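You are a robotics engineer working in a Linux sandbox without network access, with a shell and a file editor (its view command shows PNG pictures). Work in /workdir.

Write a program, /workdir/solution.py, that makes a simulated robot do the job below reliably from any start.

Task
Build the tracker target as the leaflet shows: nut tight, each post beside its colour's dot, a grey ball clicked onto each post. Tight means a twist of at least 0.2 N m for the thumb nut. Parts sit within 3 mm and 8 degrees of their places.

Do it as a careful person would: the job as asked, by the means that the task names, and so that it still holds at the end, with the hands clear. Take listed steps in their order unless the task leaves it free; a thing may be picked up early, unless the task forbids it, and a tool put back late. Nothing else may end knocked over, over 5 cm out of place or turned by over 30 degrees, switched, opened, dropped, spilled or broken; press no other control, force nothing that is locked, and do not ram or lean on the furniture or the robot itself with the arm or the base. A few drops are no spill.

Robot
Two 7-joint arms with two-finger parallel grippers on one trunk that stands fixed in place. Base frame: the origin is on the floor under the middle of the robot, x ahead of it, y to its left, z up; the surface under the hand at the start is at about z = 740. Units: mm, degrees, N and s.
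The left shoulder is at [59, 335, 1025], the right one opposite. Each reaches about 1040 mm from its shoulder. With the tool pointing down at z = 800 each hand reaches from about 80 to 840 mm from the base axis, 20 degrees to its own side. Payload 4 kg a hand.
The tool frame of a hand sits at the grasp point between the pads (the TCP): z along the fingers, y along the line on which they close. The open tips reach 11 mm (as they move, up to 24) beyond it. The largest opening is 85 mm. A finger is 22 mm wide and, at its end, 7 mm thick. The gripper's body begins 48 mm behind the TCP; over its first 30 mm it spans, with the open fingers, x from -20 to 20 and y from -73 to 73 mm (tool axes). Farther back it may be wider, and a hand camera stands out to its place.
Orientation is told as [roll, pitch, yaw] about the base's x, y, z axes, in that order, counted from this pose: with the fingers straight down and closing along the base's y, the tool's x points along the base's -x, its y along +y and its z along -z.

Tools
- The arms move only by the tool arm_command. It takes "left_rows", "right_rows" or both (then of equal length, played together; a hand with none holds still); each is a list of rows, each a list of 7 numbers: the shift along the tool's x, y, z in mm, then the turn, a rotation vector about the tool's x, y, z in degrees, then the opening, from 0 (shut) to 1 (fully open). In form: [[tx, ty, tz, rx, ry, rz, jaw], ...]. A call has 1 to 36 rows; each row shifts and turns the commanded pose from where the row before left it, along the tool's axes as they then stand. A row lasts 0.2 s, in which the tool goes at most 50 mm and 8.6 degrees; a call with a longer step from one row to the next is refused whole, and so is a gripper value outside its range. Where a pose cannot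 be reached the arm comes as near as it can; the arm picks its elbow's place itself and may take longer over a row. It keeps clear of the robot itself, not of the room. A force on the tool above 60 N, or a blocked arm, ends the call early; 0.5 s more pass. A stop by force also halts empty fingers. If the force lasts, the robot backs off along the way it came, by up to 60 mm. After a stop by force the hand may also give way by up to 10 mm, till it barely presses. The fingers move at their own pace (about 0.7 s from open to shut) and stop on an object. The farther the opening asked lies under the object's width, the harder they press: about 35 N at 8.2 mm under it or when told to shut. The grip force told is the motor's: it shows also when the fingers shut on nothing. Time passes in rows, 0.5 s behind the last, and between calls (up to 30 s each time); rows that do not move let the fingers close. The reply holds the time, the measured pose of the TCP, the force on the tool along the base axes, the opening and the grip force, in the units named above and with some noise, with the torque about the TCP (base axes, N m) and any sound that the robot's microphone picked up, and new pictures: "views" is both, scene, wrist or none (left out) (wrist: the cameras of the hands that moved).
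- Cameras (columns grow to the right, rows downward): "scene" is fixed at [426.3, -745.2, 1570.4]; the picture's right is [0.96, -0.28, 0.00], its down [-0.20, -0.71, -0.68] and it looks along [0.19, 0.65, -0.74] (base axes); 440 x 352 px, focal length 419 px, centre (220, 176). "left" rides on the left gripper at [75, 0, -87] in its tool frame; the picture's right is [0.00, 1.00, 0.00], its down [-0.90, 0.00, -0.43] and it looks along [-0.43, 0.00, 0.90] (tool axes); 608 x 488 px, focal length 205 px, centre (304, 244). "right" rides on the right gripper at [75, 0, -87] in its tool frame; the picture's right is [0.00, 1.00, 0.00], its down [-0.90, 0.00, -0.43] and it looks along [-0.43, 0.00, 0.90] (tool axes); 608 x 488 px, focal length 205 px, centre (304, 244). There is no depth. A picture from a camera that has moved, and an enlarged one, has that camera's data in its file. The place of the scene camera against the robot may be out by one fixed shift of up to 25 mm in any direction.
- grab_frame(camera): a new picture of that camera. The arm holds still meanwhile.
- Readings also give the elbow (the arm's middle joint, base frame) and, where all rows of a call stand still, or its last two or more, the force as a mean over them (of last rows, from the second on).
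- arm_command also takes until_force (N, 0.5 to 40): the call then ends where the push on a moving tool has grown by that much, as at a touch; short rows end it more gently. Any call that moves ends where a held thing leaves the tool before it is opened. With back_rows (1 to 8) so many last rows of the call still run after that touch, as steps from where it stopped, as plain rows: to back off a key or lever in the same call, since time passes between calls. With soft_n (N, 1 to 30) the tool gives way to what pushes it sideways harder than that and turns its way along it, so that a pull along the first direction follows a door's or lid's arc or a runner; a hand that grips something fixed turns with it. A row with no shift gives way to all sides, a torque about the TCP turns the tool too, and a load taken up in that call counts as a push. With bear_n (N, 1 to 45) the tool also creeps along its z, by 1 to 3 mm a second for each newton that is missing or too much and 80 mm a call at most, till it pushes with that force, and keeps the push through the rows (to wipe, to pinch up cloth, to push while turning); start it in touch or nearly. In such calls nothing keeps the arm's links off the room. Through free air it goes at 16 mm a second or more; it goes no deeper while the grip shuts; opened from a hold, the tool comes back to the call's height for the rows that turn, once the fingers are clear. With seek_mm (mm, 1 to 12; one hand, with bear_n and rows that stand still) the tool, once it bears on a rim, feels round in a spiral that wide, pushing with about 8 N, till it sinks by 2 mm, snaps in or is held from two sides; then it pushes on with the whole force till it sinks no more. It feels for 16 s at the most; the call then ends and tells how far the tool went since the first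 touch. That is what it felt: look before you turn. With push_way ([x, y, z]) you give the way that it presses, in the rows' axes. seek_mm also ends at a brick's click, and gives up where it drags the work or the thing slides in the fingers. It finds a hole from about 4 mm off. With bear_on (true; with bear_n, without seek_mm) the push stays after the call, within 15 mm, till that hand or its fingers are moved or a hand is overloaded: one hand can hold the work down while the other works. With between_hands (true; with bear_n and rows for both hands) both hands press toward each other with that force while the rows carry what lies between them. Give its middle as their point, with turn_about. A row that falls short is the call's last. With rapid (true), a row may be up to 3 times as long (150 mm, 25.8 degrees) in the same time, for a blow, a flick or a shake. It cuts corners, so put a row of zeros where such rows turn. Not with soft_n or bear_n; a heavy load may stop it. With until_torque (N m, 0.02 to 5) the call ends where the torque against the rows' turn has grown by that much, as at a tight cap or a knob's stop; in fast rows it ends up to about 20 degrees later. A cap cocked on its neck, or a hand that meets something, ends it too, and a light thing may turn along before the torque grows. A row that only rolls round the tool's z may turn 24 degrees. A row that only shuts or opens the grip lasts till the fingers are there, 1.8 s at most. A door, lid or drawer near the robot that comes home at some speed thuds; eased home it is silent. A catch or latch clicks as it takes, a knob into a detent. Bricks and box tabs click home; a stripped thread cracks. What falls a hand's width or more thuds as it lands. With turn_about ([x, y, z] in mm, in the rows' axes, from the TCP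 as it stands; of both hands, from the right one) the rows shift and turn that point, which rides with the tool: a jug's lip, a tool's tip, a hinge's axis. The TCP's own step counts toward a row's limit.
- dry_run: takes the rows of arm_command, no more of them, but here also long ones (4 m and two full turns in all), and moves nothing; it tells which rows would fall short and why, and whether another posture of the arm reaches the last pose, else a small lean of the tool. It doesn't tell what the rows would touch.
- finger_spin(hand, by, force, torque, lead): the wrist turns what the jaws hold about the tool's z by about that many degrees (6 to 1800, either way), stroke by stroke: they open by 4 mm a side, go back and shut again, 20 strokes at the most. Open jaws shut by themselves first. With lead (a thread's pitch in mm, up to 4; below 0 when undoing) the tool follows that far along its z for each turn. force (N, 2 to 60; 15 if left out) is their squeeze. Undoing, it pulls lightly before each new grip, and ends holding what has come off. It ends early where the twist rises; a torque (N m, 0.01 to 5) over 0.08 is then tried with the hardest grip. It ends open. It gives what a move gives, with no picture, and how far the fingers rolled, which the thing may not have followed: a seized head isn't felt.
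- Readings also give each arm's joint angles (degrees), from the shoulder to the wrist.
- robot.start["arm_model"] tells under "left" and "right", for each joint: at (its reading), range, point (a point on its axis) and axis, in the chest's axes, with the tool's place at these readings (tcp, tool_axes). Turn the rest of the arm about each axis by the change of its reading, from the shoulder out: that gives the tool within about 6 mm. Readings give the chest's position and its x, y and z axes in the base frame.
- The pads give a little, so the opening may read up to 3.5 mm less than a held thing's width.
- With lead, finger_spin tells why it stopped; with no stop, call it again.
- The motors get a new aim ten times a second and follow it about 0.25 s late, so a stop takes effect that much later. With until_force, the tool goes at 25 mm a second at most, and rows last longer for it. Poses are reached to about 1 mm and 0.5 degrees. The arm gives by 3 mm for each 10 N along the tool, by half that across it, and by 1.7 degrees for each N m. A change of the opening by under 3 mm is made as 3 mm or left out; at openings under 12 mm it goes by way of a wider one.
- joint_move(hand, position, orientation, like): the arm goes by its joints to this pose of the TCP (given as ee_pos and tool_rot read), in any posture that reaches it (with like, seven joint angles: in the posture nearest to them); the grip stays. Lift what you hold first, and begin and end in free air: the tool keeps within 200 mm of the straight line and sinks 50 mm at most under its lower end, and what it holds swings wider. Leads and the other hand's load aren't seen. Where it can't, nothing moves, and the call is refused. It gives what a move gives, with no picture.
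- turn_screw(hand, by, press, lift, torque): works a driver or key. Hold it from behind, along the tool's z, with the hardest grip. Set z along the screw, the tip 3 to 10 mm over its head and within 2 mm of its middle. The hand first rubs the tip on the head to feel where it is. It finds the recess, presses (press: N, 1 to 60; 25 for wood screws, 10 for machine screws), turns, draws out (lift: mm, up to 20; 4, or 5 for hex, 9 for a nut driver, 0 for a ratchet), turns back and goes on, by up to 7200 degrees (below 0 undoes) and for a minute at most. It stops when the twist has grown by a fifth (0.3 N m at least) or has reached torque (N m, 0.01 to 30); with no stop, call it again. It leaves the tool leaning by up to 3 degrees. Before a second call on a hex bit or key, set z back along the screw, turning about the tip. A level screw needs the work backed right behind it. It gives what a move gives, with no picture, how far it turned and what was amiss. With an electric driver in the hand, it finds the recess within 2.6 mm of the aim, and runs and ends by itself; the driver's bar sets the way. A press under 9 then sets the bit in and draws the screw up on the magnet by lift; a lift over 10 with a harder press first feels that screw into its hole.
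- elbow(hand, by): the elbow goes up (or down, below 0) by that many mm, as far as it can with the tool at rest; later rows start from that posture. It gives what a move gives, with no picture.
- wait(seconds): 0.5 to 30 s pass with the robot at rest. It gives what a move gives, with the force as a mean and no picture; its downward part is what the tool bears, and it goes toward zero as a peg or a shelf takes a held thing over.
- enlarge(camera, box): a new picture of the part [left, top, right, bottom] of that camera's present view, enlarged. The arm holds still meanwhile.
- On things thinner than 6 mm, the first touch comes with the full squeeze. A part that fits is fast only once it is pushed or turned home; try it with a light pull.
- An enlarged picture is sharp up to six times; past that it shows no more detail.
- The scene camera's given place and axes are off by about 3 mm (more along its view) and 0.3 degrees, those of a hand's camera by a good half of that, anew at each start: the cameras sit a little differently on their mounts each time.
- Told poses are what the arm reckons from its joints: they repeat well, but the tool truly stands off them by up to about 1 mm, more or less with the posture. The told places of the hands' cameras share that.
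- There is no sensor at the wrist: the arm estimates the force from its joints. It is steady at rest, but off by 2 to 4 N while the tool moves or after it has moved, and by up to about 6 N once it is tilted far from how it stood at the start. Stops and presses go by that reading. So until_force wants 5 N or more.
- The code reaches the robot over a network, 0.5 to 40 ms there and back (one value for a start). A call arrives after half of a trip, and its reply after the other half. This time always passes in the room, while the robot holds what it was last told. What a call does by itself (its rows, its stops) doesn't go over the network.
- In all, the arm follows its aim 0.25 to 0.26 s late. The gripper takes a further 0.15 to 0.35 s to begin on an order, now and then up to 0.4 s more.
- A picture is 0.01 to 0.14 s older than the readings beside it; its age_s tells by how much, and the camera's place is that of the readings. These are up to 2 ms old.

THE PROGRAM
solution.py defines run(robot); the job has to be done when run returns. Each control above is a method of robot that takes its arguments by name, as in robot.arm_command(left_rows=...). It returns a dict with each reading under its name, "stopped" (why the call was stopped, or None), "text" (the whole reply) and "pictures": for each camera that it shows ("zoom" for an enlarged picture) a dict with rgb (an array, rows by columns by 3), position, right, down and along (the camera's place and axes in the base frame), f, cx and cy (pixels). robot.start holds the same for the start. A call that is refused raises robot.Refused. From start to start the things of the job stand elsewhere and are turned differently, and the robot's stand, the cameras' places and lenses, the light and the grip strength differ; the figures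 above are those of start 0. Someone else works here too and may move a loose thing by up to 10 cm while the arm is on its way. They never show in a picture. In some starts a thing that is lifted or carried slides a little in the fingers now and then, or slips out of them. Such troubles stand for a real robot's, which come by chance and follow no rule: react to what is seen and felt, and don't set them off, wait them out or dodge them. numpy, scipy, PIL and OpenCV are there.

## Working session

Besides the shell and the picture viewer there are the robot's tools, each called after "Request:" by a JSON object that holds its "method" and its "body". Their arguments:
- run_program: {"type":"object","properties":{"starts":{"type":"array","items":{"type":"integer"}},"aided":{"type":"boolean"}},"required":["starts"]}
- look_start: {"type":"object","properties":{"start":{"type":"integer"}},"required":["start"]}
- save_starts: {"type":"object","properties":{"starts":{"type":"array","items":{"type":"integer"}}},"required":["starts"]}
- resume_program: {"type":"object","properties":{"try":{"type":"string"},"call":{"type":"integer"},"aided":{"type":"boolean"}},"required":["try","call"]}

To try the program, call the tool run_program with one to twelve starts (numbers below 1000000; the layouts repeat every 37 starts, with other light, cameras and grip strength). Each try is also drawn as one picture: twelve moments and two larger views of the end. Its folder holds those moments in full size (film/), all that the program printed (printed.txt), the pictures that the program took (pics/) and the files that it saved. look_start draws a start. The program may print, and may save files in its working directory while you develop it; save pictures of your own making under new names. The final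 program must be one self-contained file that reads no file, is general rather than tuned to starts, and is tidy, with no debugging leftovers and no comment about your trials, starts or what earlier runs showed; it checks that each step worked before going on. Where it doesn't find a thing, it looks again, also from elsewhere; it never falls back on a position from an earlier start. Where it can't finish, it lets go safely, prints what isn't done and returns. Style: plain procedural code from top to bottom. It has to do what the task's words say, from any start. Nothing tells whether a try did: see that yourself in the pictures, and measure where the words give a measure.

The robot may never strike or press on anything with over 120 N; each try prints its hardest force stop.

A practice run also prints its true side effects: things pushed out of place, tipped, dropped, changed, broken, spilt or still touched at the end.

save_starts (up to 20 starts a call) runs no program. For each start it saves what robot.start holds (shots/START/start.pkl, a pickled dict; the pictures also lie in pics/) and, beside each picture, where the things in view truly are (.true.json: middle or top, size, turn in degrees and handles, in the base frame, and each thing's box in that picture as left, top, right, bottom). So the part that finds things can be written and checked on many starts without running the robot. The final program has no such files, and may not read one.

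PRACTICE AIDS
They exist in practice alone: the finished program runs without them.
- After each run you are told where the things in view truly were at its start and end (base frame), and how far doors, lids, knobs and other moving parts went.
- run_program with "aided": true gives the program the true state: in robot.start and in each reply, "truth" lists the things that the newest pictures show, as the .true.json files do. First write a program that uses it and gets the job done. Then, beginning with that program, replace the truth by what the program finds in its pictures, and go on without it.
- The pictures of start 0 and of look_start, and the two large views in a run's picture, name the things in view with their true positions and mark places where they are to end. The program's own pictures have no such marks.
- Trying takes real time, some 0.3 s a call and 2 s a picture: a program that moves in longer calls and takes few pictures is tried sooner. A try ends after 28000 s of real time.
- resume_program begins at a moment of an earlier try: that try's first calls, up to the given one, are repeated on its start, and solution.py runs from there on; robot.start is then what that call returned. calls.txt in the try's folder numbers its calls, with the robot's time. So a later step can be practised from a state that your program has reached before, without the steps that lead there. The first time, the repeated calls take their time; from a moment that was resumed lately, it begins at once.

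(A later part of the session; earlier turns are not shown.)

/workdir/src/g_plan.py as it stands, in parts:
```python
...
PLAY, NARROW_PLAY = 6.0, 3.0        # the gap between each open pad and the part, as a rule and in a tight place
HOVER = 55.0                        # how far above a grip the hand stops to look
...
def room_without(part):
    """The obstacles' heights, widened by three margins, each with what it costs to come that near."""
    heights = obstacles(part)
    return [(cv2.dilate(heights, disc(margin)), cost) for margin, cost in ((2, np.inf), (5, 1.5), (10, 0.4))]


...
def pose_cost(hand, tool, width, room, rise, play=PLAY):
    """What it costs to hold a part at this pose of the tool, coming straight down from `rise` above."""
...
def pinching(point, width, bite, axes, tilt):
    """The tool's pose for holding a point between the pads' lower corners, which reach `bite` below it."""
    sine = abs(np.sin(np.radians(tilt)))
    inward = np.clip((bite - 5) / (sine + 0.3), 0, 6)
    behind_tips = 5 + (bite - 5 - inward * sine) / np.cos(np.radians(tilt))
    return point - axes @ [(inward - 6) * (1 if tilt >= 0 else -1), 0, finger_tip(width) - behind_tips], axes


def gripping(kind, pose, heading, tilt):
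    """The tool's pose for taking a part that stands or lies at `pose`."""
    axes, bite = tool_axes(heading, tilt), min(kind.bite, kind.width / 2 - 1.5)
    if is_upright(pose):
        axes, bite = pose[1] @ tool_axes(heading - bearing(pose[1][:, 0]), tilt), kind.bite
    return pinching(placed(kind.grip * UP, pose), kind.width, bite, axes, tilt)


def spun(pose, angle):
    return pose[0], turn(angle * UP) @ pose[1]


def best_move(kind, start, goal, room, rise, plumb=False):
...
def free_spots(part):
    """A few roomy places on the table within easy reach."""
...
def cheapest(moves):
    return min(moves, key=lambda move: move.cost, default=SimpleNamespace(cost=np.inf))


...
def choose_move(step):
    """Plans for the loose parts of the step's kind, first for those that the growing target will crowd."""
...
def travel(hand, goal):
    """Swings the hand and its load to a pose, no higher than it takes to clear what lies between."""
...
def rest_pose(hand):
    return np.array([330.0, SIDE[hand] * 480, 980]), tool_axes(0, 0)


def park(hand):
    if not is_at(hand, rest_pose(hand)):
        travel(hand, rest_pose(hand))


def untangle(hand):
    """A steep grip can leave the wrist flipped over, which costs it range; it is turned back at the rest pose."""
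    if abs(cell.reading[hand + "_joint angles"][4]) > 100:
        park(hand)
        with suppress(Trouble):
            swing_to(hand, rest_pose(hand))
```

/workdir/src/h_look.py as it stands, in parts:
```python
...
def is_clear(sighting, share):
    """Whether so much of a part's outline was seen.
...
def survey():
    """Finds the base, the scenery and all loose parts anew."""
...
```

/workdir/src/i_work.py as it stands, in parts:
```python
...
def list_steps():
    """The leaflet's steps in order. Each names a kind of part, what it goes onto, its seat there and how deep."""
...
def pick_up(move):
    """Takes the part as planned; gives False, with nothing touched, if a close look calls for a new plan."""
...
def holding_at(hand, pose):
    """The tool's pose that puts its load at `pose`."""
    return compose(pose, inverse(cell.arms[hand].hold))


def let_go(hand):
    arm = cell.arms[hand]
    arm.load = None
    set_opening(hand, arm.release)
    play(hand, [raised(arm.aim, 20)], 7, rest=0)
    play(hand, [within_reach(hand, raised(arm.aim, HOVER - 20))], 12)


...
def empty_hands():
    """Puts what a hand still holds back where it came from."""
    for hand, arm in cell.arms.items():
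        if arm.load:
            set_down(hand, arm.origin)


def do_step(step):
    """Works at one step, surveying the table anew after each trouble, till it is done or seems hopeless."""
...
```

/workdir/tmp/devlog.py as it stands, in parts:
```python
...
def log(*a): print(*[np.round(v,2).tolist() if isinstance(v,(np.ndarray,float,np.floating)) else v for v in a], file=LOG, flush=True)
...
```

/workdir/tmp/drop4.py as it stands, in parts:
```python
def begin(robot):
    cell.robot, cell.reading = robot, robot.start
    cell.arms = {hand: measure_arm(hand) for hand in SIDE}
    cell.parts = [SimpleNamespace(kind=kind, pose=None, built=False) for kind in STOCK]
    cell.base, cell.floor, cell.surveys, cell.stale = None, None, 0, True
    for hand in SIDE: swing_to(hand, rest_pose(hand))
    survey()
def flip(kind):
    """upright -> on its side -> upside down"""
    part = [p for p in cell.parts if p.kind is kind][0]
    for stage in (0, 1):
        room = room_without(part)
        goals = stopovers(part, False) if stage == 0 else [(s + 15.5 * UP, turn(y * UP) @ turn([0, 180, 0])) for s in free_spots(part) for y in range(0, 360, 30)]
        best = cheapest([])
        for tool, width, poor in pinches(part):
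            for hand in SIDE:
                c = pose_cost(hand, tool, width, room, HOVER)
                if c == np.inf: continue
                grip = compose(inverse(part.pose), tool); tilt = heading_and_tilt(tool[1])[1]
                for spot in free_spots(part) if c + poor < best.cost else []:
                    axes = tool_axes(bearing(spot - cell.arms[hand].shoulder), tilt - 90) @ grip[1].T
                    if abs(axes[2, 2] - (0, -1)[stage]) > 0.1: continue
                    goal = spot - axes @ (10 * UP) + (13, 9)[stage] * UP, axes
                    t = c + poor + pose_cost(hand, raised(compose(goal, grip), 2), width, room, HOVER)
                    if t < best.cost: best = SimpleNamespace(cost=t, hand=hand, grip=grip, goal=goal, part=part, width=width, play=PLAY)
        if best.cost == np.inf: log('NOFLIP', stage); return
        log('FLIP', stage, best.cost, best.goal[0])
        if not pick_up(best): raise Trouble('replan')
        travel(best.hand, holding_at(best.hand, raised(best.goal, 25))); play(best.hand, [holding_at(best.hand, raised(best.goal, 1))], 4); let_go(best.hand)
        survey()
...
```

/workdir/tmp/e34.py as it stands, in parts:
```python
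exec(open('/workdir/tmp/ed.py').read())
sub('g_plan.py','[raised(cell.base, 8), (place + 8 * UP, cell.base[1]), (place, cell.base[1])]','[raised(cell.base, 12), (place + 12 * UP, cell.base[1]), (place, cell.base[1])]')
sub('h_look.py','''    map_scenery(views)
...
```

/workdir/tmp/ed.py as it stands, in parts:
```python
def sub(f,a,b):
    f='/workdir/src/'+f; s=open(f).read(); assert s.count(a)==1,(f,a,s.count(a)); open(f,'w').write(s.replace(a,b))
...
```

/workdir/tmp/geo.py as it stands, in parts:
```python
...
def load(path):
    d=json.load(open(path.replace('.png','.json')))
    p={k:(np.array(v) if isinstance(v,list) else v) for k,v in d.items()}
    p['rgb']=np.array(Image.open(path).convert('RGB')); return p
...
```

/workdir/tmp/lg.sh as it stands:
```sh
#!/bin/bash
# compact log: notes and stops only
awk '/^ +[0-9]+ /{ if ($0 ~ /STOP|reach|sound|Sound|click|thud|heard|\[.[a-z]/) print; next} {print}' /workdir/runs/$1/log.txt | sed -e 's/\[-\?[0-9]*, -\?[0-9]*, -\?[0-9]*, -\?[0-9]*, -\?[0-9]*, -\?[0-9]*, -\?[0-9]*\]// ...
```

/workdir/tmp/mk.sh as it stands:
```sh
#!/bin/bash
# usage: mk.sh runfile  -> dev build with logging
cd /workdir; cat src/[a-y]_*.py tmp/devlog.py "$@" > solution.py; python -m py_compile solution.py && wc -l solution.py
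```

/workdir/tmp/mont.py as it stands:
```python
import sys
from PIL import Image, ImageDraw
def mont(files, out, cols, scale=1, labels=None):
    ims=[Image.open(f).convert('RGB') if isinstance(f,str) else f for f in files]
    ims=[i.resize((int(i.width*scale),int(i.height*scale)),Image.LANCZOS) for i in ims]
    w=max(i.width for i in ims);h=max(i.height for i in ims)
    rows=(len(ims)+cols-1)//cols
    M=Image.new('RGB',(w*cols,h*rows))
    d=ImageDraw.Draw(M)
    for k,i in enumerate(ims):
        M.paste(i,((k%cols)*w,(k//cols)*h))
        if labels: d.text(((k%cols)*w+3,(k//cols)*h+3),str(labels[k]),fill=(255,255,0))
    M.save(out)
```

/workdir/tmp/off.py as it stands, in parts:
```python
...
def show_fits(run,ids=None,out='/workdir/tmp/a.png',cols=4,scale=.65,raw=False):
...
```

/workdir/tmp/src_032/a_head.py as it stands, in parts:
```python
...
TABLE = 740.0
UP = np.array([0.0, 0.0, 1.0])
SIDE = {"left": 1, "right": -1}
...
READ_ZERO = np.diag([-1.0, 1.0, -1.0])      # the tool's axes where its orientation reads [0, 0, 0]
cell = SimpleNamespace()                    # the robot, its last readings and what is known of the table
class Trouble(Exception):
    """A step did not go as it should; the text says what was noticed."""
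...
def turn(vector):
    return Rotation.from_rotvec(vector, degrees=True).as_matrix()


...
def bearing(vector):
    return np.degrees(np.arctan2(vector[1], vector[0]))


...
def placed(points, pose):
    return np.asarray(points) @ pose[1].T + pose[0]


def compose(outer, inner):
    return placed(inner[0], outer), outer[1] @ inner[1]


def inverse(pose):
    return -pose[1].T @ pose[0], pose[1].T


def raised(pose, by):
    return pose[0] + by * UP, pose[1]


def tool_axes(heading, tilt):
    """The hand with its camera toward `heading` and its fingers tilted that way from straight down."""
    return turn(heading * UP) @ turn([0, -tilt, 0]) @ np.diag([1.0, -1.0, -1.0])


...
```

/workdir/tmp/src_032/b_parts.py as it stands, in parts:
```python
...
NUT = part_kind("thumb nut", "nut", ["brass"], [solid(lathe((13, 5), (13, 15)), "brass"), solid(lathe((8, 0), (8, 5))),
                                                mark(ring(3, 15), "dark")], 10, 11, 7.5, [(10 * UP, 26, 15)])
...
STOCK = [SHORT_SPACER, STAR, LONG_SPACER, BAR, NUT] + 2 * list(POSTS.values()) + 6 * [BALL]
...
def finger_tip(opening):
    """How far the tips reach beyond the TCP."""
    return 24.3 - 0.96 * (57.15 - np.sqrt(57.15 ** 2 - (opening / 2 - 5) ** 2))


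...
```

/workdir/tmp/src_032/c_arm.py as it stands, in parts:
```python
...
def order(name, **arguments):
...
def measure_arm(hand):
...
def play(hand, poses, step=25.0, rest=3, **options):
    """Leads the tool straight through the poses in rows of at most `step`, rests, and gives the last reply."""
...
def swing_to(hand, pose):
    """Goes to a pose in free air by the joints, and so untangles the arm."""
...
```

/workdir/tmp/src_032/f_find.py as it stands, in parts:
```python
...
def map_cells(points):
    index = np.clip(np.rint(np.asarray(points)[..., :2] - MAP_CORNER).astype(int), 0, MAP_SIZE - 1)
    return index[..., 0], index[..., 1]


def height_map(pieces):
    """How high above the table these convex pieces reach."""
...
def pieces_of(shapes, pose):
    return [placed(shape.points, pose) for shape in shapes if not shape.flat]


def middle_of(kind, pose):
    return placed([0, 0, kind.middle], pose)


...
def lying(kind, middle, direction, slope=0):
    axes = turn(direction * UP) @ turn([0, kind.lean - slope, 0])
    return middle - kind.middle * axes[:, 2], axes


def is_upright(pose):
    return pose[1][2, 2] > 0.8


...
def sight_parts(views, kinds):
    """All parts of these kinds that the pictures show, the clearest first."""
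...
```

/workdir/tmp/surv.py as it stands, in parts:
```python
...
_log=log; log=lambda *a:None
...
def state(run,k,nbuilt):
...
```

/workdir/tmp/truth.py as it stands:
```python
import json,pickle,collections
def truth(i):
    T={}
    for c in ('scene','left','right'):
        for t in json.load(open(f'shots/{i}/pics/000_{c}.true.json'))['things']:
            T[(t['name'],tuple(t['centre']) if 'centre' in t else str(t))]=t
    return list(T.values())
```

Request:
{"method": "run_program", "body": {"starts": [32,35,27], "aided": true}}

```text
start 32: the program ran to its end; ended at 2326 s after 913 calls; force stops 0; side effects: none; picture: runs/035_start32/film.png
truly, at the start (base frame, mm): short spacer middle [449.0, 334.0, 750.0], turned -51.0 degrees; four-armed star middle [770.0, 269.0, 748.0], turned 72.0 degrees; long spacer middle [824.0, -47.0, 755.0], turned -164.0 degrees; two-armed bar middle [801.0, -172.0, 748.0], turned -6.0 degrees; long post middle [637.0, 355.0, 784.0], turned -90.0 degrees; medium post middle [583.0, 305.0, 774.0], turned -90.0 degrees; short post middle [554.0, 285.0, 760.0], turned -25.0 degrees; medium post middle [637.0, 305.0, 774.0], turned -90.0 degrees; long post middle [637.0, 255.0, 784.0], turned -90.0 degrees; short post middle [506.0, 415.0, 760.0], turned -1.0 degrees; thumb nut middle [747.0, -11.0, 747.0], turned -124.0 degrees; marker ball middle [499.0, -113.0, 752.0], turned -54.0 degrees; marker ball middle [583.0, -295.0, 760.0], turned -90.0 degrees; marker ball middle [615.0, -334.0, 760.0], turned 91.0 degrees; marker ball middle [727.0, -155.0, 752.0], turned -138.0 degrees; marker ball middle [637.0, -295.0, 760.0], turned -90.0 degrees
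truly, at the end (base frame, mm): short spacer middle [625.0, 5.0, 766.0], turned -67.0 degrees; four-armed star middle [627.0, 7.0, 784.0], turned -91.0 degrees; long spacer middle [626.0, 5.0, 807.0], turned -113.0 degrees; two-armed bar middle [628.0, 6.0, 830.0], turned -90.0 degrees; long post middle [637.0, 355.0, 784.0], turned -90.0 degrees; medium post middle [583.0, 305.0, 774.0], turned -90.0 degrees; short post middle [554.0, 285.0, 760.0], turned -25.0 degrees; medium post middle [637.0, 305.0, 774.0], turned -90.0 degrees; long post middle [637.0, 255.0, 784.0], turned -90.0 degrees; short post middle [506.0, 415.0, 760.0], turned -1.0 degrees; thumb nut middle [482.0, 2.0, 752.0], turned -52.0 degrees; marker ball middle [499.0, -113.0, 752.0], turned -54.0 degrees; marker ball middle [583.0, -295.0, 760.0], turned -90.0 degrees; marker ball middle [615.0, -334.0, 760.0], turned 91.0 degrees; marker ball middle [727.0, -155.0, 752.0], turned -138.0 degrees; marker ball middle [637.0, -295.0, 760.0], turned -90.0 degrees

start 35: the program ran to its end; ended at 2500 s after 974 calls; force stops 0; side effects: none; picture: runs/035_start35/film.png
truly, at the start (base frame, mm): short spacer middle [777.0, 314.0, 750.0], turned -154.0 degrees; four-armed star middle [761.0, 186.0, 748.0], turned 90.0 degrees; long spacer middle [714.0, 35.0, 755.0], turned -96.0 degrees; two-armed bar middle [767.0, -115.0, 748.0], turned 65.0 degrees; long post middle [637.0, 355.0, 784.0], turned -90.0 degrees; medium post middle [583.0, 305.0, 774.0], turned -90.0 degrees; short post middle [510.0, 196.0, 760.0], turned -57.0 degrees; medium post middle [637.0, 305.0, 774.0], turned -90.0 degrees; long post middle [637.0, 255.0, 784.0], turned -90.0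 degrees; short post middle [746.0, 403.0, 760.0], turned -1.0 degrees; thumb nut middle [552.0, -126.0, 747.0], turned 121.0 degrees; marker ball middle [473.0, -118.0, 752.0], turned -155.0 degrees; marker ball middle [504.0, -167.0, 752.0], turned 155.0 degrees; marker ball middle [488.0, -230.0, 752.0], turned -118.0 degrees; marker ball middle [604.0, -293.0, 760.0], turned 125.0 degrees; marker ball middle [655.0, -296.0, 760.0], turned -39.0 degrees
truly, at the end (base frame, mm): short spacer middle [625.0, 5.0, 766.0], turned 177.0 degrees; four-armed star middle [627.0, 7.0, 784.0], turned -90.0 degrees; two-armed bar middle [628.0, 5.0, 830.0], turned -90.0 degrees; long post middle [637.0, 355.0, 784.0], turned -90.0 degrees; medium post middle [583.0, 305.0, 774.0], turned -90.0 degrees; short post middle [510.0, 196.0, 760.0], turned -57.0 degrees; medium post middle [637.0, 305.0, 774.0], turned -90.0 degrees; long post middle [637.0, 255.0, 784.0], turned -90.0 degrees; short post middle [746.0, 403.0, 760.0], turned -1.0 degrees; thumb nut middle [482.0, 3.0, 752.0], turned 129.0 degrees; marker ball middle [473.0, -118.0, 752.0], turned -155.0 degrees; marker ball middle [504.0, -167.0, 752.0], turned 155.0 degrees; marker ball middle [488.0, -230.0, 752.0], turned -118.0 degrees; marker ball middle [604.0, -293.0, 760.0], turned 125.0 degrees; marker ball middle [655.0, -296.0, 760.0], turned -39.0 degrees; marker ball middle [654.0, -357.0, 760.0], turned 131.0 degrees
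bar on the stem: joint_move was refused (it found no way there; nothing moved)

start 27: the program ran to its end; ended at 2148 s after 862 calls; force stops 0; side effects: none; picture: runs/035_start27/film.png
truly, at the start (base frame, mm): short spacer middle [693.0, -174.0, 750.0], turned -47.0 degrees; four-armed star middle [808.0, 180.0, 748.0], turned -111.0 degrees; long spacer middle [513.0, 6.0, 755.0], turned -29.0 degrees; two-armed bar middle [442.0, -93.0, 748.0], turned 22.0 degrees; long post middle [587.0, 205.0, 784.0], turned -90.0 degrees; medium post middle [533.0, 155.0, 774.0], turned -90.0 degrees; short post middle [447.0, 70.0, 760.0], turned -19.0 degrees; medium post middle [587.0, 155.0, 774.0], turned -90.0 degrees; long post middle [587.0, 105.0, 784.0], turned -90.0 degrees; short post middle [450.0, 263.0, 760.0], turned -100.0 degrees; thumb nut middle [568.0, -291.0, 747.0], turned -175.0 degrees; marker ball middle [617.0, -320.0, 752.0], turned -95.0 degrees; marker ball middle [533.0, -445.0, 760.0], turned -90.0 degrees; marker ball middle [533.0, -495.0, 760.0], turned -90.0 degrees; marker ball middle [653.0, -417.0, 752.0], turned -141.0 degrees; marker ball middle [587.0, -445.0, 760.0], turned -90.0 degrees
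truly, at the end (base frame, mm): short spacer middle [575.0, -145.0, 766.0], turned -62.0 degrees; four-armed star middle [577.0, -143.0, 784.0], turned -90.0 degrees; long spacer middle [575.0, -144.0, 807.0], turned -68.0 degrees; two-armed bar middle [578.0, -144.0, 830.0], turned -89.0 degrees; long post middle [587.0, 205.0, 784.0], turned -90.0 degrees; medium post middle [533.0, 155.0, 774.0], turned -90.0 degrees; short post middle [447.0, 70.0, 760.0], turned -19.0 degrees; medium post middle [587.0, 155.0, 774.0], turned -90.0 degrees; long post middle [587.0, 105.0, 784.0], turned -90.0 degrees; short post middle [450.0, 263.0, 760.0], turned -100.0 degrees; thumb nut middle [481.0, 1.0, 752.0], turned 128.0 degrees; marker ball middle [617.0, -320.0, 752.0], turned -95.0 degrees; marker ball middle [533.0, -445.0, 760.0], turned -90.0 degrees; marker ball middle [533.0, -495.0, 760.0], turned -90.0 degrees; marker ball middle [653.0, -417.0, 752.0], turned -141.0 degrees; marker ball middle [587.0, -445.0, 760.0], turned -90.0 degrees
```

```bash
cd /workdir; cat > tmp/e1.py <<'E'
import sys; sys.path.insert(0,'tmp')
from ed import *
sub('g_plan.py','''    """The tool's pose for taking a part that stands or lies at `pose`."""
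    axes, bite = tool_axes(heading, tilt), min(kind.bite, kind.width / 2 - 1.5)
    if is_upright(pose):
        axes, bite = pose[1] @ tool_axes(heading - bearing(pose[1][:, 0]), tilt), kind.bite
    return pinching(placed(kind.grip * UP, pose), kind.width, bite, axes, tilt)
''','''    """The tool's pose for taking a part that stands or lies at `pose`.

    The nut is so low that it can be stood up only in the very middle of the pads' tips.
    """
    point, axes = placed(kind.grip * UP, pose), tool_axes(heading, tilt)
    if is_upright(pose):
        return pinching(point, kind.width, kind.bite, pose[1] @ tool_axes(heading - bearing(pose[1][:, 0]), tilt), tilt)
    if kind is NUT:
        return point - (finger_tip(kind.width) - 5) * axes[:, 2], axes
    return pinching(point, kind.width, min(kind.bite, kind.width / 2 - 1.5), axes, tilt)
''')
E
python tmp/e1.py; cat > tmp/t_mc2.py <<'E'
exec(open('/workdir/tmp/surv.py').read())
rng=np.random.default_rng(int(sys.argv[1]))
def chain(part,step):
    out=''
    for _ in range(5):
        try: m=choose_move(step)
        except Trouble as t: return out+'X'
        out+={'seat':'S','stopover':'o','rescue':'r','shift':'h'}[m.aim]+f'{m.cost:.0f}'
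        if m.aim in('seat','shift'): return out
        g=m.goal
        part.pose=g if is_upright(g) or g[1][2,2]<-.8 else lying(part.kind,middle_of(part.kind,g),bearing(g[1][:,2]))
    return out+'?'
for run in sys.argv[2:]:
  for name,i in (('short',0),('long',2),('nut',4),('nutU',4),('red',5),('green',8),('ball',11)):
    V,steps=state(run,0,i); cell.home=cell.base[0]
    if name=='short': S0=[s for s in sight_parts(V,STOCK) if is_clear(s,.52)]
    S=list(S0)
    for p in cell.parts:
        if not p.built:
            s=next((s for s in S if s.kind is p.kind),None); S=[o for o in S if o is not s]; p.pose=s and s.pose
    kind=steps[i].kind; own=[p for p in cell.parts if p.kind is kind and not p.built]; part=own[0]; p0=part.pose[0]
    for p in own[1:]: p.pose=None
    out=[]
    while len(out)<7:
        c=p0+(cell.base[0]-p0)*rng.uniform(0,1)+np.r_[rng.normal(0,55,2),0]; c[2]=TABLE
        if not cell.table[map_cells(c)]: continue
        pose=(c+15*UP,turn([0,180,0])) if name=='nutU' else lying(kind,c+kind.width/2*UP,rng.uniform(0,360))
        pts=np.vstack(pieces_of(kind.shapes,pose)); H=np.maximum(cell.floor,height_map([q for p in cell.parts if p is not part and p.pose and not p.built for q in pieces_of(p.kind.shapes,p.pose)]))
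        if H[map_cells(pts)].any(): continue
        part.pose=pose; r=chain(part,steps[i]); out.append(r+(f'@{(c-cell.base[0])[:2].round()}/{c[0]:.0f}' if r[-1] in 'X?' else ''))
    _log(run[-2:],name,' '.join(out))
E
(timeout 560 python tmp/t_mc2.py 1 032_start26 032_start29 > tmp/o1.txt 2>&1 &  timeout 560 python tmp/t_mc2.py 2 032_start27 032_start30 > tmp/o2.txt 2>&1; wait); cat tmp/o1.txt tmp/o2.txt; tmp/lg.sh 035_start35 210 | grep -B5 -m1 "refused"
```

```text
measure 160 0.7 98.73 [1.03 0.24 0] [0 0 0]
PLAN bar on the stem seat right 3.01 86.93 15 [770.13 -117.42 740] [624.81 4.1 822]
close 167 bar [770.77 -118.34 740] [0.64 -0.92 0] True [0.93]
  176 arm_c r 379.1 [768.9 -25.6 900] 11.5 15.6 F [-0.7 0 -0.4] w 28.4 39.9   ['right hand out of reach approached as far as the arm can: row 1 (row 1: joint 7 at its end (1 is at the shoulder); short by 8 mm a
  177 arm_c r 379.9 [767.9 -25.7 899.6] 11.5 15.5 F [-1 0.5 -1] w 28.4 40.1   ['right hand out of reach approached as far as the arm can: row 1 (row 1: joint 7 at its end (1 is at the shoulder); short by 15 mm 
TROUBLE joint_move was refused (it found no way there; nothing moved)
```

```bash
cd /workdir; (nohup python -u tmp/t_mc2.py 1 032_start26 032_start29 > tmp/o1.txt 2>&1 &) ; (nohup python -u tmp/t_mc2.py 2 032_start27 032_start30 > tmp/o2.txt 2>&1 &); awk '$1>=150 && $1<=184' runs/035_start35/log.txt | grep "^ " | cut -c1-135; python - <<'E'
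import pickle
d=pickle.load(open('/workdir/shots/35/start.pkl','rb')); print(d['arm_model']['right']['range'], d['arm_model']['left']['range'])
E
```

```text
  150 arm_c l 324.9 [604.2, 4.7, 901.6] -0.4 10.4 F [-1.1, -0.6, -1.3] w 20.5 39.7 [47, 46, 28, 68, -18, 60, -20]  
  153 arm_c l 326.3 [620.7, 3.8, 901.5] -0.3 11.0 F [-1.2, 0.6, -0.1] w 20.5 40.3 [46, 47, 28, 65, -18, 61, -20]  
  154 arm_c l 327.9 [620.9, 3.9, 890.6] -0.4 11.0 F [0.4, -0.7, 0.1] w 20.5 40.0 [46, 48, 28, 66, -18, 60, -19]  
  155 arm_c l 329.0 [622.4, 4.2, 891.3] 0.1 11.0 F [1.8, -3.2, -0.9] w 20.5 40.0 [46, 48, 28, 65, -18, 60, -20]  
  156 arm_c l 333.3 [622.3, 4.4, 830.9] 0.1 11.0 F [1.7, -0.4, 1.3] w 20.5 40.0 [45, 52, 26, 69, -19, 52, -19] {'until_force': 12} ["ST
  157 arm_c l 335.6 [622.3, 4.3, 830.9] 0.1 11.0 F [1.8, -0.5, 0.7] w 34.3 0.0 [45, 52, 26, 69, -19, 52, -19]  
  158 arm_c l 336.8 [623.2, 4.2, 850.9] 0.2 11.0 F [0.8, 0.2, 0.3] w 34.3 0.1 [45, 51, 27, 68, -18, 55, -20]  
  159 arm_c l 338.6 [622.7, 4.5, 885.5] 0.2 11.0 F [0.3, 1.5, 0.6] w 34.3 0.2 [45, 48, 27, 66, -17, 59, -20]  
  161 arm_c l 344.2 [532.0, 331.7, 937.8] 0.2 5.3 F [-0.4, 0.0, 1.0] w 34.3 0.0 [18, 25, 27, 97, -14, 55, 13]  
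  162 arm_c l 349.6 [331.1, 478.9, 982.1] -0.1 -0.1 F [0.6, 0.3, 0.6] w 34.3 0.0 [4, 4, 35, 115, -2, 61, 32]  
  164 arm_c r 355.6 [619.7, -364.4, 898.8] 47.7 8.4 F [-0.4, 0.0, -0.5] w 41.9 0.0 [22, 47, 57, 82, 130, -71, -91]  
  165 arm_c r 360.8 [772.5, -118.3, 830.2] 86.7 15.2 F [-1.3, -0.2, -0.6] w 41.9 0.0 [16, 75, 43, 19, 123, -88, -96]  
  168 arm_c r 362.3 [773.6, -119.5, 805.1] 86.7 15.2 F [-1.4, 1.4, -0.1] w 41.9 0.0 [16, 76, 43, 21, 123, -86, -94]  
  169 arm_c r 363.4 [769.9, -120.2, 802.8] 87.2 14.7 F [-0.9, -0.5, 0.0] w 41.9 0.0 [17, 75, 43, 24, 123, -85, -93]  
  170 arm_c r 364.6 [771.0, -120.2, 802.8] 87.2 15.0 F [-0.9, 1.2, -0.8] w 41.9 0.1 [16, 76, 43, 21, 123, -86, -94]  
  171 arm_c r 366.9 [771.2, -120.4, 772.4] 87.2 15.0 F [-1.4, 0.5, 0.2] w 41.9 0.0 [17, 78, 43, 23, 122, -83, -92] {'until_force': 8} 
  172 arm_c r 369.5 [771.3, -120.3, 772.8] 87.3 15.1 F [-1.2, 0.4, 0.2] w 28.4 39.6 [17, 78, 43, 23, 122, -83, -92]  
  173 arm_c r 370.8 [770.8, -120.1, 786.4] 87.2 15.0 F [-1.1, 1.9, -3.0] w 28.4 40.0 [17, 77, 43, 22, 122, -85, -93]  
  174 arm_c r 372.8 [771.2, -120.1, 827.7] 87.3 15.1 F [-0.9, 1.1, -1.2] w 28.4 39.8 [16, 75, 44, 18, 122, -89, -96]  
  175 arm_c r 378.4 [771.6, -25.8, 904.2] 13.0 15.4 F [0.5, -0.9, -0.6] w 28.4 40.1 [37, 74, 91, 28, 94, -89, -175]  
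  176 arm_c r 379.1 [768.9, -25.6, 900.0] 11.5 15.6 F [-0.7, 0.0, -0.4] w 28.4 39.9 [39, 75, 95, 31, 91, -89, -175]  ['right hand out o
  177 arm_c r 379.9 [767.9, -25.7, 899.6] 11.5 15.5 F [-1.0, 0.5, -1.0] w 28.4 40.1 [39, 75, 95, 31, 91, -89, -175]  ['right hand out o
  179 arm_c r 381.5 [782.7, 2.8, 902.1] 22.9 16.2 F [-0.8, 0.6, -0.1] w 28.4 40.3 [32, 74, 87, 14, 94, -88, -174]  ['right hand out of 
  180 arm_c r 386.1 [781.3, -72.3, 841.8] 82.7 15.7 F [-2.0, 1.2, -1.1] w 28.4 39.8 [16, 80, 97, 2, 69, -93, -112]  ['right hand out of
  181 arm_c r 387.9 [770.9, -119.9, 797.9] 87.5 15.2 F [-1.3, 1.6, -1.6] w 28.4 40.1 [20, 84, 96, 21, 70, -97, -93]  
  183 arm_c r 389.3 [769.9, -119.6, 787.5] 88.0 14.3 F [-0.5, 2.3, -1.0] w 28.4 40.1 [21, 85, 97, 23, 70, -96, -92]  
  184 arm_c r 392.0 [769.6, -119.7, 773.2] 87.9 14.3 F [-1.3, 0.9, 1.9] w 28.4 40.0 [21, 86, 96, 23, 70, -96, -91] {'until_force': 5} [
[[-175.0, 175.0], [-126.0, 126.0], [-175.0, 175.0], [2.0, 145.0], [-175.0, 175.0], [-117.0, 117.0], [-175.0, 175.0]] [[-175.0, 175.0], [-126.0, 126.0], [-175.0, 175.0], [2.0, 145.0], [-175.0, 175.0], [-117.0, 117.0], [-175.0, 175.0]]
```

```bash
cd /workdir; python - <<'E'
import re,glob
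for f in sorted(glob.glob('/workdir/runs/0[23]*/log.txt')):
    st={'l':0,'r':0}; out=[]
    for l in open(f):
        m=re.match(r' +(\d+) (\w+) ([lr]) .*?\[(-?\d+), (-?\d+), (-?\d+), (-?\d+), (-?\d+), (-?\d+), (-?\d+)\]',l)
        if m:
            j=list(map(int,m.groups()[3:])); s=int(abs(j[4])>100)
            if s!=st[m[3]]: out.append(f"{m[3]}{m[1]}{'+' if s else '-'}{'J' if m[2]=='joint' else ''}"); st[m[3]]=s
    if out: print(f.split('/')[3],' '.join(out)[:200])
E
cat tmp/o1.txt tmp/o2.txt
```

```text
025_start41 r59+ r152- r163+ r398-J
028_start10 l224+ l235-J
028_start24 l126+ l146-J
028_start4 l54+ l57- l64+ l100-J
029_start18 r97+ r107-J
031_start25 l138+ l147-
032_start30 r54+ r59- r64+ r113-J
033_start27 r203+ r248-J r277+ r302- r306+ r314- r316+ r322-J r349+ r394-J
033_start35 r149+ r164- r209+ r217- r232+ r278-J
035_start27 r54+ r156-J
035_start32 r54+ r120-J
035_start35 r55+ r175- r188+ r214- r218+ r226- r228+ r232-J
```

```bash
cd /workdir; cat > tmp/e1.py <<'E'
import sys; sys.path.insert(0,'tmp')
from ed import *
sub('g_plan.py','''it is turned back at the rest pose."""
    if abs(cell.reading[hand + "_joint angles"][4]) > 100:
        park(hand)
        with suppress(Trouble):
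            swing_to(hand, rest_pose(hand))
''','''it is turned back where it is straight."""
    if abs(cell.reading[hand + "_joint angles"][4]) > 100:
        pose = np.array([480.0, SIDE[hand] * 480, 1030]), tool_axes(0, 35)
        travel(hand, pose)
        with suppress(Trouble):
            swing_to(hand, pose)
''')
E
python tmp/e1.py; cat > tmp/r3.py <<'E'

def run(robot):
    cell.robot, cell.reading = robot, robot.start
    cell.arms = {hand: measure_arm(hand) for hand in SIDE}
    cell.floor = None
    for hand in SIDE: swing_to(hand, rest_pose(hand))
    for hand, s in SIDE.items():
        for like in ([22, 47, 57, 82, 130, -30, -91], [-22, 47, -57, 82, -130, -30, 91], [0, 20, 0, 100, 170, -30, -150], [16, 40, 90, 80, 110, -30, -120], [-16, 40, -90, 80, -110, -30, 120]):
            pose = np.array([480.0, s * 480, 1030]), tool_axes(0, 35)
            play(hand, [pose], 40)
            try: order("joint_move", hand=hand, position=pose[0].tolist(), orientation=Rotation.from_matrix(pose[1] @ READ_ZERO).as_euler("xyz", degrees=True).tolist(), like=like)
            except Trouble as t: print('setup refused'); continue
            play(hand, [(np.array([560., s * 150, 900]), tool_axes(0, 5))], 40)
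            a = np.round(cell.reading[hand + "_joint angles"]).astype(int).tolist(); untangle(hand)
            print(hand, a[2:], '->', np.round(cell.reading[hand + "_joint angles"]).astype(int).tolist()[2:])
        play(hand, [rest_pose(hand)], 40)
E
tmp/mk.sh tmp/r3.py
```

```text
1624 solution.py
```

Request:
{"method": "run_program", "body": {"starts": [35], "aided": true}}

```text
start 35: the program ran to its end; ended at 221 s after 46 calls; force stops 0; side effects: none; picture: runs/036_start35/film.png
truly, at the start (base frame, mm): short spacer middle [777.0, 314.0, 750.0], turned -154.0 degrees; four-armed star middle [761.0, 186.0, 748.0], turned 90.0 degrees; long spacer middle [714.0, 35.0, 755.0], turned -96.0 degrees; two-armed bar middle [767.0, -115.0, 748.0], turned 65.0 degrees; long post middle [637.0, 355.0, 784.0], turned -90.0 degrees; medium post middle [583.0, 305.0, 774.0], turned -90.0 degrees; short post middle [510.0, 196.0, 760.0], turned -57.0 degrees; medium post middle [637.0, 305.0, 774.0], turned -90.0 degrees; long post middle [637.0, 255.0, 784.0], turned -90.0 degrees; short post middle [746.0, 403.0, 760.0], turned -1.0 degrees; thumb nut middle [552.0, -126.0, 747.0], turned 121.0 degrees; marker ball middle [473.0, -118.0, 752.0], turned -155.0 degrees; marker ball middle [504.0, -167.0, 752.0], turned 155.0 degrees; marker ball middle [488.0, -230.0, 752.0], turned -118.0 degrees; marker ball middle [604.0, -293.0, 760.0], turned 125.0 degrees; marker ball middle [655.0, -296.0, 760.0], turned -39.0 degrees
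truly, at the end (base frame, mm): short spacer middle [777.0, 314.0, 750.0], turned -154.0 degrees; four-armed star middle [761.0, 186.0, 748.0], turned 90.0 degrees; long spacer middle [714.0, 35.0, 755.0], turned -96.0 degrees; two-armed bar middle [767.0, -115.0, 748.0], turned 65.0 degrees; long post middle [637.0, 355.0, 784.0], turned -90.0 degrees; medium post middle [583.0, 305.0, 774.0], turned -90.0 degrees; short post middle [510.0, 196.0, 760.0], turned -57.0 degrees; medium post middle [637.0, 305.0, 774.0], turned -90.0 degrees; long post middle [637.0, 255.0, 784.0], turned -90.0 degrees; short post middle [746.0, 403.0, 760.0], turned -1.0 degrees; thumb nut middle [552.0, -126.0, 747.0], turned 121.0 degrees; marker ball middle [473.0, -118.0, 752.0], turned -155.0 degrees; marker ball middle [504.0, -167.0, 752.0], turned 155.0 degrees; marker ball middle [488.0, -230.0, 752.0], turned -118.0 degrees; marker ball middle [604.0, -293.0, 760.0], turned 125.0 degrees; marker ball middle [655.0, -296.0, 760.0], turned -39.0 degrees
left [61, 88, 138, -66, -166] -> [-12, 119, -33, 32, 56]
left [20, 88, -12, 55, -10] -> [20, 88, -12, 55, -10]
left [58, 88, 140, -64, -168] -> [-15, 119, -32, 32, 55]
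left [61, 89, 137, -66, -167] -> [-14, 119, -32, 32, 55]
left [-1, 87, 3, 54, -22] -> [-1, 87, 3, 54, -22]
right [60, 89, 138, -66, -167] -> [-10, 118, -33, 33, 55]
right [18, 88, -10, 54, -12] -> [18, 88, -10, 54, -12]
right [60, 88, 138, -65, -167] -> [-14, 118, -33, 33, 55]
right [61, 88, 137, -66, -167] -> [-10, 119, -33, 32, 56]
right [-1, 87, 3, 54, -22] -> [-1, 87, 3, 54, -22]
```

```bash
cd /workdir; cat tmp/o1.txt tmp/o2.txt; ps aux | grep t_mc2 | head -3 | cut -c1-100
```

```text
27 short r2o5o3S4 o7o4S2 r0o2S2 o6S4 h0 o5o2S2 o6o3S2
agent     1903  0.0  0.0   4320  2684 ?        S    17:03   0:00 grep t_mc2
```

```bash
cd /workdir; pkill -f t_mc2; sed -i "s/for name,i in (('short',0),('long',2),('nut',4),('nutU',4),('red',5),('green',8),('ball',11)):/for n_,(name,i) in enumerate([k for k in (('short',0),('long',2),('nut',4),('nutU',4),('red',5),('green',8),('ball',11)) if k[0] in os.environ['K'].split(',')]):/; s/if name=='short': S0/if n_==0: S0/" tmp/t_mc2.py; (K=nut timeout 550 python -u tmp/t_mc2.py 1 032_start26 032_start29 > tmp/o1.txt 2>&1 &  K=nutU timeout 550 python -u tmp/t_mc2.py 2 032_start27 032_start30 > tmp/o2.txt 2>&1; wait); cat tmp/o1.txt tmp/o2.txt
```

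```text
26 nut h1 o5o3S0 h1 o5o2S0 o9o2S0 h0 h1
29 nut o4S0 r1o4o2S0 o9o3S0 o4o2S0 o5S0 o4S0 r1o2S0
27 nutU r5o5o3S1 r8o5o3S1 r6o5o3S1 h0 h0 h0 r2o5o3S1
30 nutU r5o5o3S0 r4o5o3S0 r3o5o3S0 r4o5o3S0 r6o5o3S0 r4o5o3S0 r3o5o3S0
```

```bash
cd /workdir; grep -h "FLIP" runs/035_*/log.txt; python - <<'E'
s=open('/workdir/tmp/drop4.py').read()
a=s.index('def flip'); b=s.index('def run')
s=s[:a]+'''def flip(kind, stages):
    """upright -> on its side -> upside down"""
    part = [p for p in cell.parts if p.kind is kind][0]
    for stage in range(stages):
        room = room_without(part); spots = free_spots(part)
        best = cheapest([]); c0 = placed(10 * UP, part.pose)
        for h in (range(-180, 180, 15) if stage == 0 else bearing(part.pose[1][:, 2]) + np.array([0, 180])):
          for tilt, by in [(t, -90) for t in (45, 50, 55, 60)] + [(t, 90) for t in (-30, -35, -40)]:
            tool = c0 - (finger_tip(26) - (5 if stage else 4)) * tool_axes(h, tilt)[:, 2] + UP, tool_axes(h, tilt)
            for hand in SIDE:
                c = pose_cost(hand, tool, 26, room, HOVER)
                if c == np.inf: continue
                grip = compose(inverse(part.pose), tool)
                for spot in spots if c < best.cost else []:
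                    axes = tool_axes(bearing(spot - cell.arms[hand].shoulder), tilt + by) @ grip[1].T
                    if abs(axes[2, 2] - (0, -1)[stage]) > 0.1: continue
                    goal = spot - axes @ (10 * UP) + (14, 12)[stage] * UP, axes
                    t = c + pose_cost(hand, raised(compose(goal, grip), 2), 26, room, HOVER)
                    if t < best.cost: best = SimpleNamespace(cost=t, hand=hand, grip=grip, goal=goal, part=part, width=26, play=PLAY)
        if best.cost == np.inf: log('NOFLIP', stage); return
        log('FLIP', stage, best.cost, best.goal[0])
        if not pick_up(best): raise Trouble('replan')
        travel(best.hand, holding_at(best.hand, raised(best.goal, 25))); play(best.hand, [holding_at(best.hand, raised(best.goal, 1))], 4); let_go(best.hand)
        survey()
def run(robot):
    begin(robot)
    steps = list_steps()
    try: flip(NUT, 2)
    except Trouble as t: log('FAILED', t); empty_hands(); survey()
    for s in steps[:5]: do_step(s)
    for hand in SIDE: park(hand)
'''
open('/workdir/tmp/drop4.py','w').write(s)
E
tmp/mk.sh tmp/drop4.py
```

```text
FLIP 0 4.25 [383.25, 22.62, 753.0]
NOFLIP 1
FLIP 0 1.84 [470.03, -300.83, 753.0]
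NOFLIP 1
FLIP 0 3.3 [470.02, -310.59, 753.0]
NOFLIP 1
1647 solution.py
```

Request:
{"method": "run_program", "body": {"starts": [32,35,27], "aided": true}}

```text
start 32: the program ran to its end; ended at 661 s after 246 calls; force stops 0; side effects: none; picture: runs/037_start32/film.png
truly, at the start (base frame, mm): short spacer middle [449.0, 334.0, 750.0], turned -51.0 degrees; four-armed star middle [770.0, 269.0, 748.0], turned 72.0 degrees; long spacer middle [824.0, -47.0, 755.0], turned -164.0 degrees; two-armed bar middle [801.0, -172.0, 748.0], turned -6.0 degrees; long post middle [637.0, 355.0, 784.0], turned -90.0 degrees; medium post middle [583.0, 305.0, 774.0], turned -90.0 degrees; short post middle [554.0, 285.0, 760.0], turned -25.0 degrees; medium post middle [637.0, 305.0, 774.0], turned -90.0 degrees; long post middle [637.0, 255.0, 784.0], turned -90.0 degrees; short post middle [506.0, 415.0, 760.0], turned -1.0 degrees; thumb nut middle [747.0, -11.0, 747.0], turned -124.0 degrees; marker ball middle [499.0, -113.0, 752.0], turned -54.0 degrees; marker ball middle [583.0, -295.0, 760.0], turned -90.0 degrees; marker ball middle [615.0, -334.0, 760.0], turned 91.0 degrees; marker ball middle [727.0, -155.0, 752.0], turned -138.0 degrees; marker ball middle [637.0, -295.0, 760.0], turned -90.0 degrees
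truly, at the end (base frame, mm): short spacer middle [625.0, 5.0, 766.0], turned -67.0 degrees; four-armed star middle [627.0, 7.0, 784.0], turned -90.0 degrees; long spacer middle [625.0, 6.0, 807.0], turned -179.0 degrees; two-armed bar middle [628.0, 6.0, 830.0], turned -90.0 degrees; long post middle [637.0, 355.0, 784.0], turned -90.0 degrees; medium post middle [583.0, 305.0, 774.0], turned -90.0 degrees; short post middle [554.0, 285.0, 760.0], turned -25.0 degrees; medium post middle [637.0, 305.0, 774.0], turned -90.0 degrees; long post middle [637.0, 255.0, 784.0], turned -90.0 degrees; short post middle [506.0, 415.0, 760.0], turned -1.0 degrees; thumb nut middle [479.0, -301.0, 752.0], turned -84.0 degrees; marker ball middle [499.0, -113.0, 752.0], turned -54.0 degrees; marker ball middle [583.0, -295.0, 760.0], turned -90.0 degrees; marker ball middle [615.0, -334.0, 760.0], turned 91.0 degrees; marker ball middle [727.0, -155.0, 752.0], turned -138.0 degrees; marker ball middle [637.0, -295.0, 760.0], turned -90.0 degrees

start 35: the program ran to its end; ended at 765 s after 275 calls; force stops 0; side effects: none; picture: runs/037_start35/film.png
truly, at the start (base frame, mm): short spacer middle [777.0, 314.0, 750.0], turned -154.0 degrees; four-armed star middle [761.0, 186.0, 748.0], turned 90.0 degrees; long spacer middle [714.0, 35.0, 755.0], turned -96.0 degrees; two-armed bar middle [767.0, -115.0, 748.0], turned 65.0 degrees; long post middle [637.0, 355.0, 784.0], turned -90.0 degrees; medium post middle [583.0, 305.0, 774.0], turned -90.0 degrees; short post middle [510.0, 196.0, 760.0], turned -57.0 degrees; medium post middle [637.0, 305.0, 774.0], turned -90.0 degrees; long post middle [637.0, 255.0, 784.0], turned -90.0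 degrees; short post middle [746.0, 403.0, 760.0], turned -1.0 degrees; thumb nut middle [552.0, -126.0, 747.0], turned 121.0 degrees; marker ball middle [473.0, -118.0, 752.0], turned -155.0 degrees; marker ball middle [504.0, -167.0, 752.0], turned 155.0 degrees; marker ball middle [488.0, -230.0, 752.0], turned -118.0 degrees; marker ball middle [604.0, -293.0, 760.0], turned 125.0 degrees; marker ball middle [655.0, -296.0, 760.0], turned -39.0 degrees
truly, at the end (base frame, mm): short spacer middle [625.0, 5.0, 766.0], turned -178.0 degrees; four-armed star middle [626.0, 7.0, 784.0], turned -93.0 degrees; two-armed bar middle [628.0, 5.0, 830.0], turned -93.0 degrees; long post middle [637.0, 355.0, 784.0], turned -90.0 degrees; medium post middle [583.0, 305.0, 774.0], turned -90.0 degrees; short post middle [510.0, 196.0, 760.0], turned -57.0 degrees; medium post middle [637.0, 305.0, 774.0], turned -90.0 degrees; long post middle [637.0, 255.0, 784.0], turned -90.0 degrees; short post middle [746.0, 403.0, 760.0], turned -1.0 degrees; thumb nut middle [624.0, 5.0, 845.0], turned 94.0 degrees; marker ball middle [473.0, -118.0, 752.0], turned -155.0 degrees; marker ball middle [504.0, -167.0, 752.0], turned 155.0 degrees; marker ball middle [488.0, -230.0, 752.0], turned -118.0 degrees; marker ball middle [604.0, -293.0, 760.0], turned 125.0 degrees; marker ball middle [655.0, -296.0, 760.0], turned -39.0 degrees; marker ball middle [654.0, -357.0, 760.0], turned 131.0 degrees

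start 27: the program ran to its end; ended at 614 s after 225 calls; force stops 0; side effects: none; picture: runs/037_start27/film.png
truly, at the start (base frame, mm): short spacer middle [693.0, -174.0, 750.0], turned -47.0 degrees; four-armed star middle [808.0, 180.0, 748.0], turned -111.0 degrees; long spacer middle [513.0, 6.0, 755.0], turned -29.0 degrees; two-armed bar middle [442.0, -93.0, 748.0], turned 22.0 degrees; long post middle [587.0, 205.0, 784.0], turned -90.0 degrees; medium post middle [533.0, 155.0, 774.0], turned -90.0 degrees; short post middle [447.0, 70.0, 760.0], turned -19.0 degrees; medium post middle [587.0, 155.0, 774.0], turned -90.0 degrees; long post middle [587.0, 105.0, 784.0], turned -90.0 degrees; short post middle [450.0, 263.0, 760.0], turned -100.0 degrees; thumb nut middle [568.0, -291.0, 747.0], turned -175.0 degrees; marker ball middle [617.0, -320.0, 752.0], turned -95.0 degrees; marker ball middle [533.0, -445.0, 760.0], turned -90.0 degrees; marker ball middle [533.0, -495.0, 760.0], turned -90.0 degrees; marker ball middle [653.0, -417.0, 752.0], turned -141.0 degrees; marker ball middle [587.0, -445.0, 760.0], turned -90.0 degrees
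truly, at the end (base frame, mm): short spacer middle [575.0, -145.0, 766.0], turned -62.0 degrees; four-armed star middle [577.0, -143.0, 784.0], turned -90.0 degrees; long spacer middle [575.0, -145.0, 807.0], turned -44.0 degrees; two-armed bar middle [578.0, -144.0, 830.0], turned -89.0 degrees; long post middle [587.0, 205.0, 784.0], turned -90.0 degrees; medium post middle [533.0, 155.0, 774.0], turned -90.0 degrees; short post middle [447.0, 70.0, 760.0], turned -19.0 degrees; medium post middle [587.0, 155.0, 774.0], turned -90.0 degrees; long post middle [587.0, 105.0, 784.0], turned -90.0 degrees; short post middle [450.0, 263.0, 760.0], turned -100.0 degrees; thumb nut middle [478.0, -300.0, 752.0], turned -85.0 degrees; marker ball middle [617.0, -320.0, 752.0], turned -95.0 degrees; marker ball middle [533.0, -445.0, 760.0], turned -90.0 degrees; marker ball middle [533.0, -495.0, 760.0], turned -90.0 degrees; marker ball middle [653.0, -417.0, 752.0], turned -141.0 degrees; marker ball middle [587.0, -445.0, 760.0], turned -90.0 degrees
```

```bash
cd /workdir; for r in 32 35 27; do echo == $r; tmp/lg.sh 037_start$r 150 | grep "FLIP\|PLAN thumb\|TROUBLE\|FAILED\|close.*nut\|^grip\|^twist" | head -14| sed 's/stopped in row [0-9]* ([a-z]* hand)://' | cut -c1-150; done; tmp/lg.sh 037_start35 150 | awk '/^grip/{c++} c>=1' | grep "measure\|target"; python - <<'E'
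exec(open('/workdir/tmp/off.py').read())
import re
L=open('/workdir/runs/037_start27/log.txt').read()
ids=[int(x) for x in re.findall(r'^close (\d+) thumb',L,re.M)]
show_fits('037_start27',ids[1:5],cols=4,scale=.7)
E
```

```text
== 32
FLIP 0 0.72 [470.03 -300.83 754]
close 48 thumb nut [746.62 -11.13 740] [-0.2 -0.25 0] True [0.91 0.91]
NOFLIP 1
PLAN thumb nut tight stopover right 3.18 3.4 -35 [469.47 -300.92 753] [560 160 740]
close 212 thumb nut [490.15 -299.86 753] [20.68 1.06 0] False [0.77 0.94]
PLAN thumb nut tight stopover right 4.98 7.23 5 [490.14 -299.77 753] [568.66 165 753]
close 215 thumb nut [470.72 -301.41 753] [-19.42 -1.64 0] False [0.72 0.94]
PLAN thumb nut tight stopover right 3.18 6.2 -35 [470.73 -301.42 753] [560 160 740]
close 218 thumb nut [490.01 -299.78 753] [19.29 1.64 0] False [0.78 0.95]
PLAN thumb nut tight stopover right 4.98 6.63 5 [490.02 -299.76 753] [568.66 165 753]
close 221 thumb nut [470.39 -301.5 753] [-19.62 -1.74 0] False [0.72 0.94]
PLAN thumb nut tight stopover right 3.18 6.18 -35 [470.4 -301.5 753] [560 160 740]
close 224 thumb nut [490.01 -299.75 753] [19.61 1.75 0] False [0.79 0.94]
PLAN thumb nut tight stopover right 4.98 6.97 5 [490.02 -299.71 753] [568.66 165 753]
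== 35
FLIP 0 0.1 [577.26 156.88 754]
close 48 thumb nut [550.65 -126.55 740] [-0.79 0.69 0] True [0.87 0.88]
NOFLIP 1
PLAN thumb nut tight stopover right 2.98 42.71 55 [577.09 156.82 753] [480 -310 740]
close 197 thumb nut [577.41 156.91 753] [0.32 0.09 0] False [0.92 0.92]
PLAN thumb nut tight seat right 0 0 0 [480 -310 740] [624.76 3.95 838]
close 213 thumb nut [480.34 -309.88 740] [0.34 0.12 0] True [0.9 0.9]
PLAN thumb nut tight seat right 0 0 0 [480.37 -309.87 740] [624.76 3.95 838]
close 216 thumb nut [480.31 -310.02 740] [-0.06 -0.15 0] True [0.9 0.9]
grip 39.6
twist None
grip 38.9
twist None
grip 38.7
== 27
FLIP 0 2 [470.03 -300.81 754]
close 48 thumb nut [568.27 -291.12 740] [0.27 -0.15 0] True [0.73 0.73]
NOFLIP 1
PLAN thumb nut tight stopover right 4.75 4.37 -35 [469.56 -301.29 753] [480 0 740]
close 191 thumb nut [490.87 -299.61 753] [21.31 1.68 0] False [0.74 0.94]
PLAN thumb nut tight stopover right 4.86 5.04 0 [490.86 -299.61 753] [485 -258.66 753]
close 194 thumb nut [470.78 -301.23 753] [-20.08 -1.62 0] False [0.76 0.94]
PLAN thumb nut tight stopover right 4.75 4.91 -35 [470.8 -301.25 753] [480 0 740]
close 197 thumb nut [490.49 -299.48 753] [19.69 1.77 0] False [0.7 0.94]
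PLAN thumb nut tight stopover right 4.86 4.89 0 [490.49 -299.51 753] [485 -258.66 753]
close 200 thumb nut [470.66 -301.41 753] [-19.83 -1.9 0] False [0.76 0.93]
PLAN thumb nut tight stopover right 4.75 4.77 -35 [470.67 -301.4 753] [480 0 740]
close 203 thumb nut [490.7 -299.44 753] [20.04 1.96 0] False [0.72 0.94]
PLAN thumb nut tight stopover right 4.86 4.98 0 [490.72 -299.43 753] [485 -258.66 753]
measure 247 0.97 311.97 [0.06 0.42 0] [0 0 -0.34]
measure 252 0.97 313.4 [-0.37 0.45 0] [0 0 -1.71]
measure 257 0.96 312.4 [-0.62 0.53 0] [0 0 -2.9]
twist stopped in row 2 (right hand): the torque grew by the amount asked; the commanded pose is now the measured one
twist stopped in row 2 (right hand): the torque grew by the amount asked; the commanded pose is now the measured one
measure 269 0.75 78.47 [-0.09 0.27 0] [0 0 0]
measure 271 0.95 381.63 [-0.65 0.7 0] [0 0 -2.86]
target [0 0 0] [0 0 -2.86]
measure 273 0.89 187.42 [-0.74 0.64 0] [0 0 -0.43]
```

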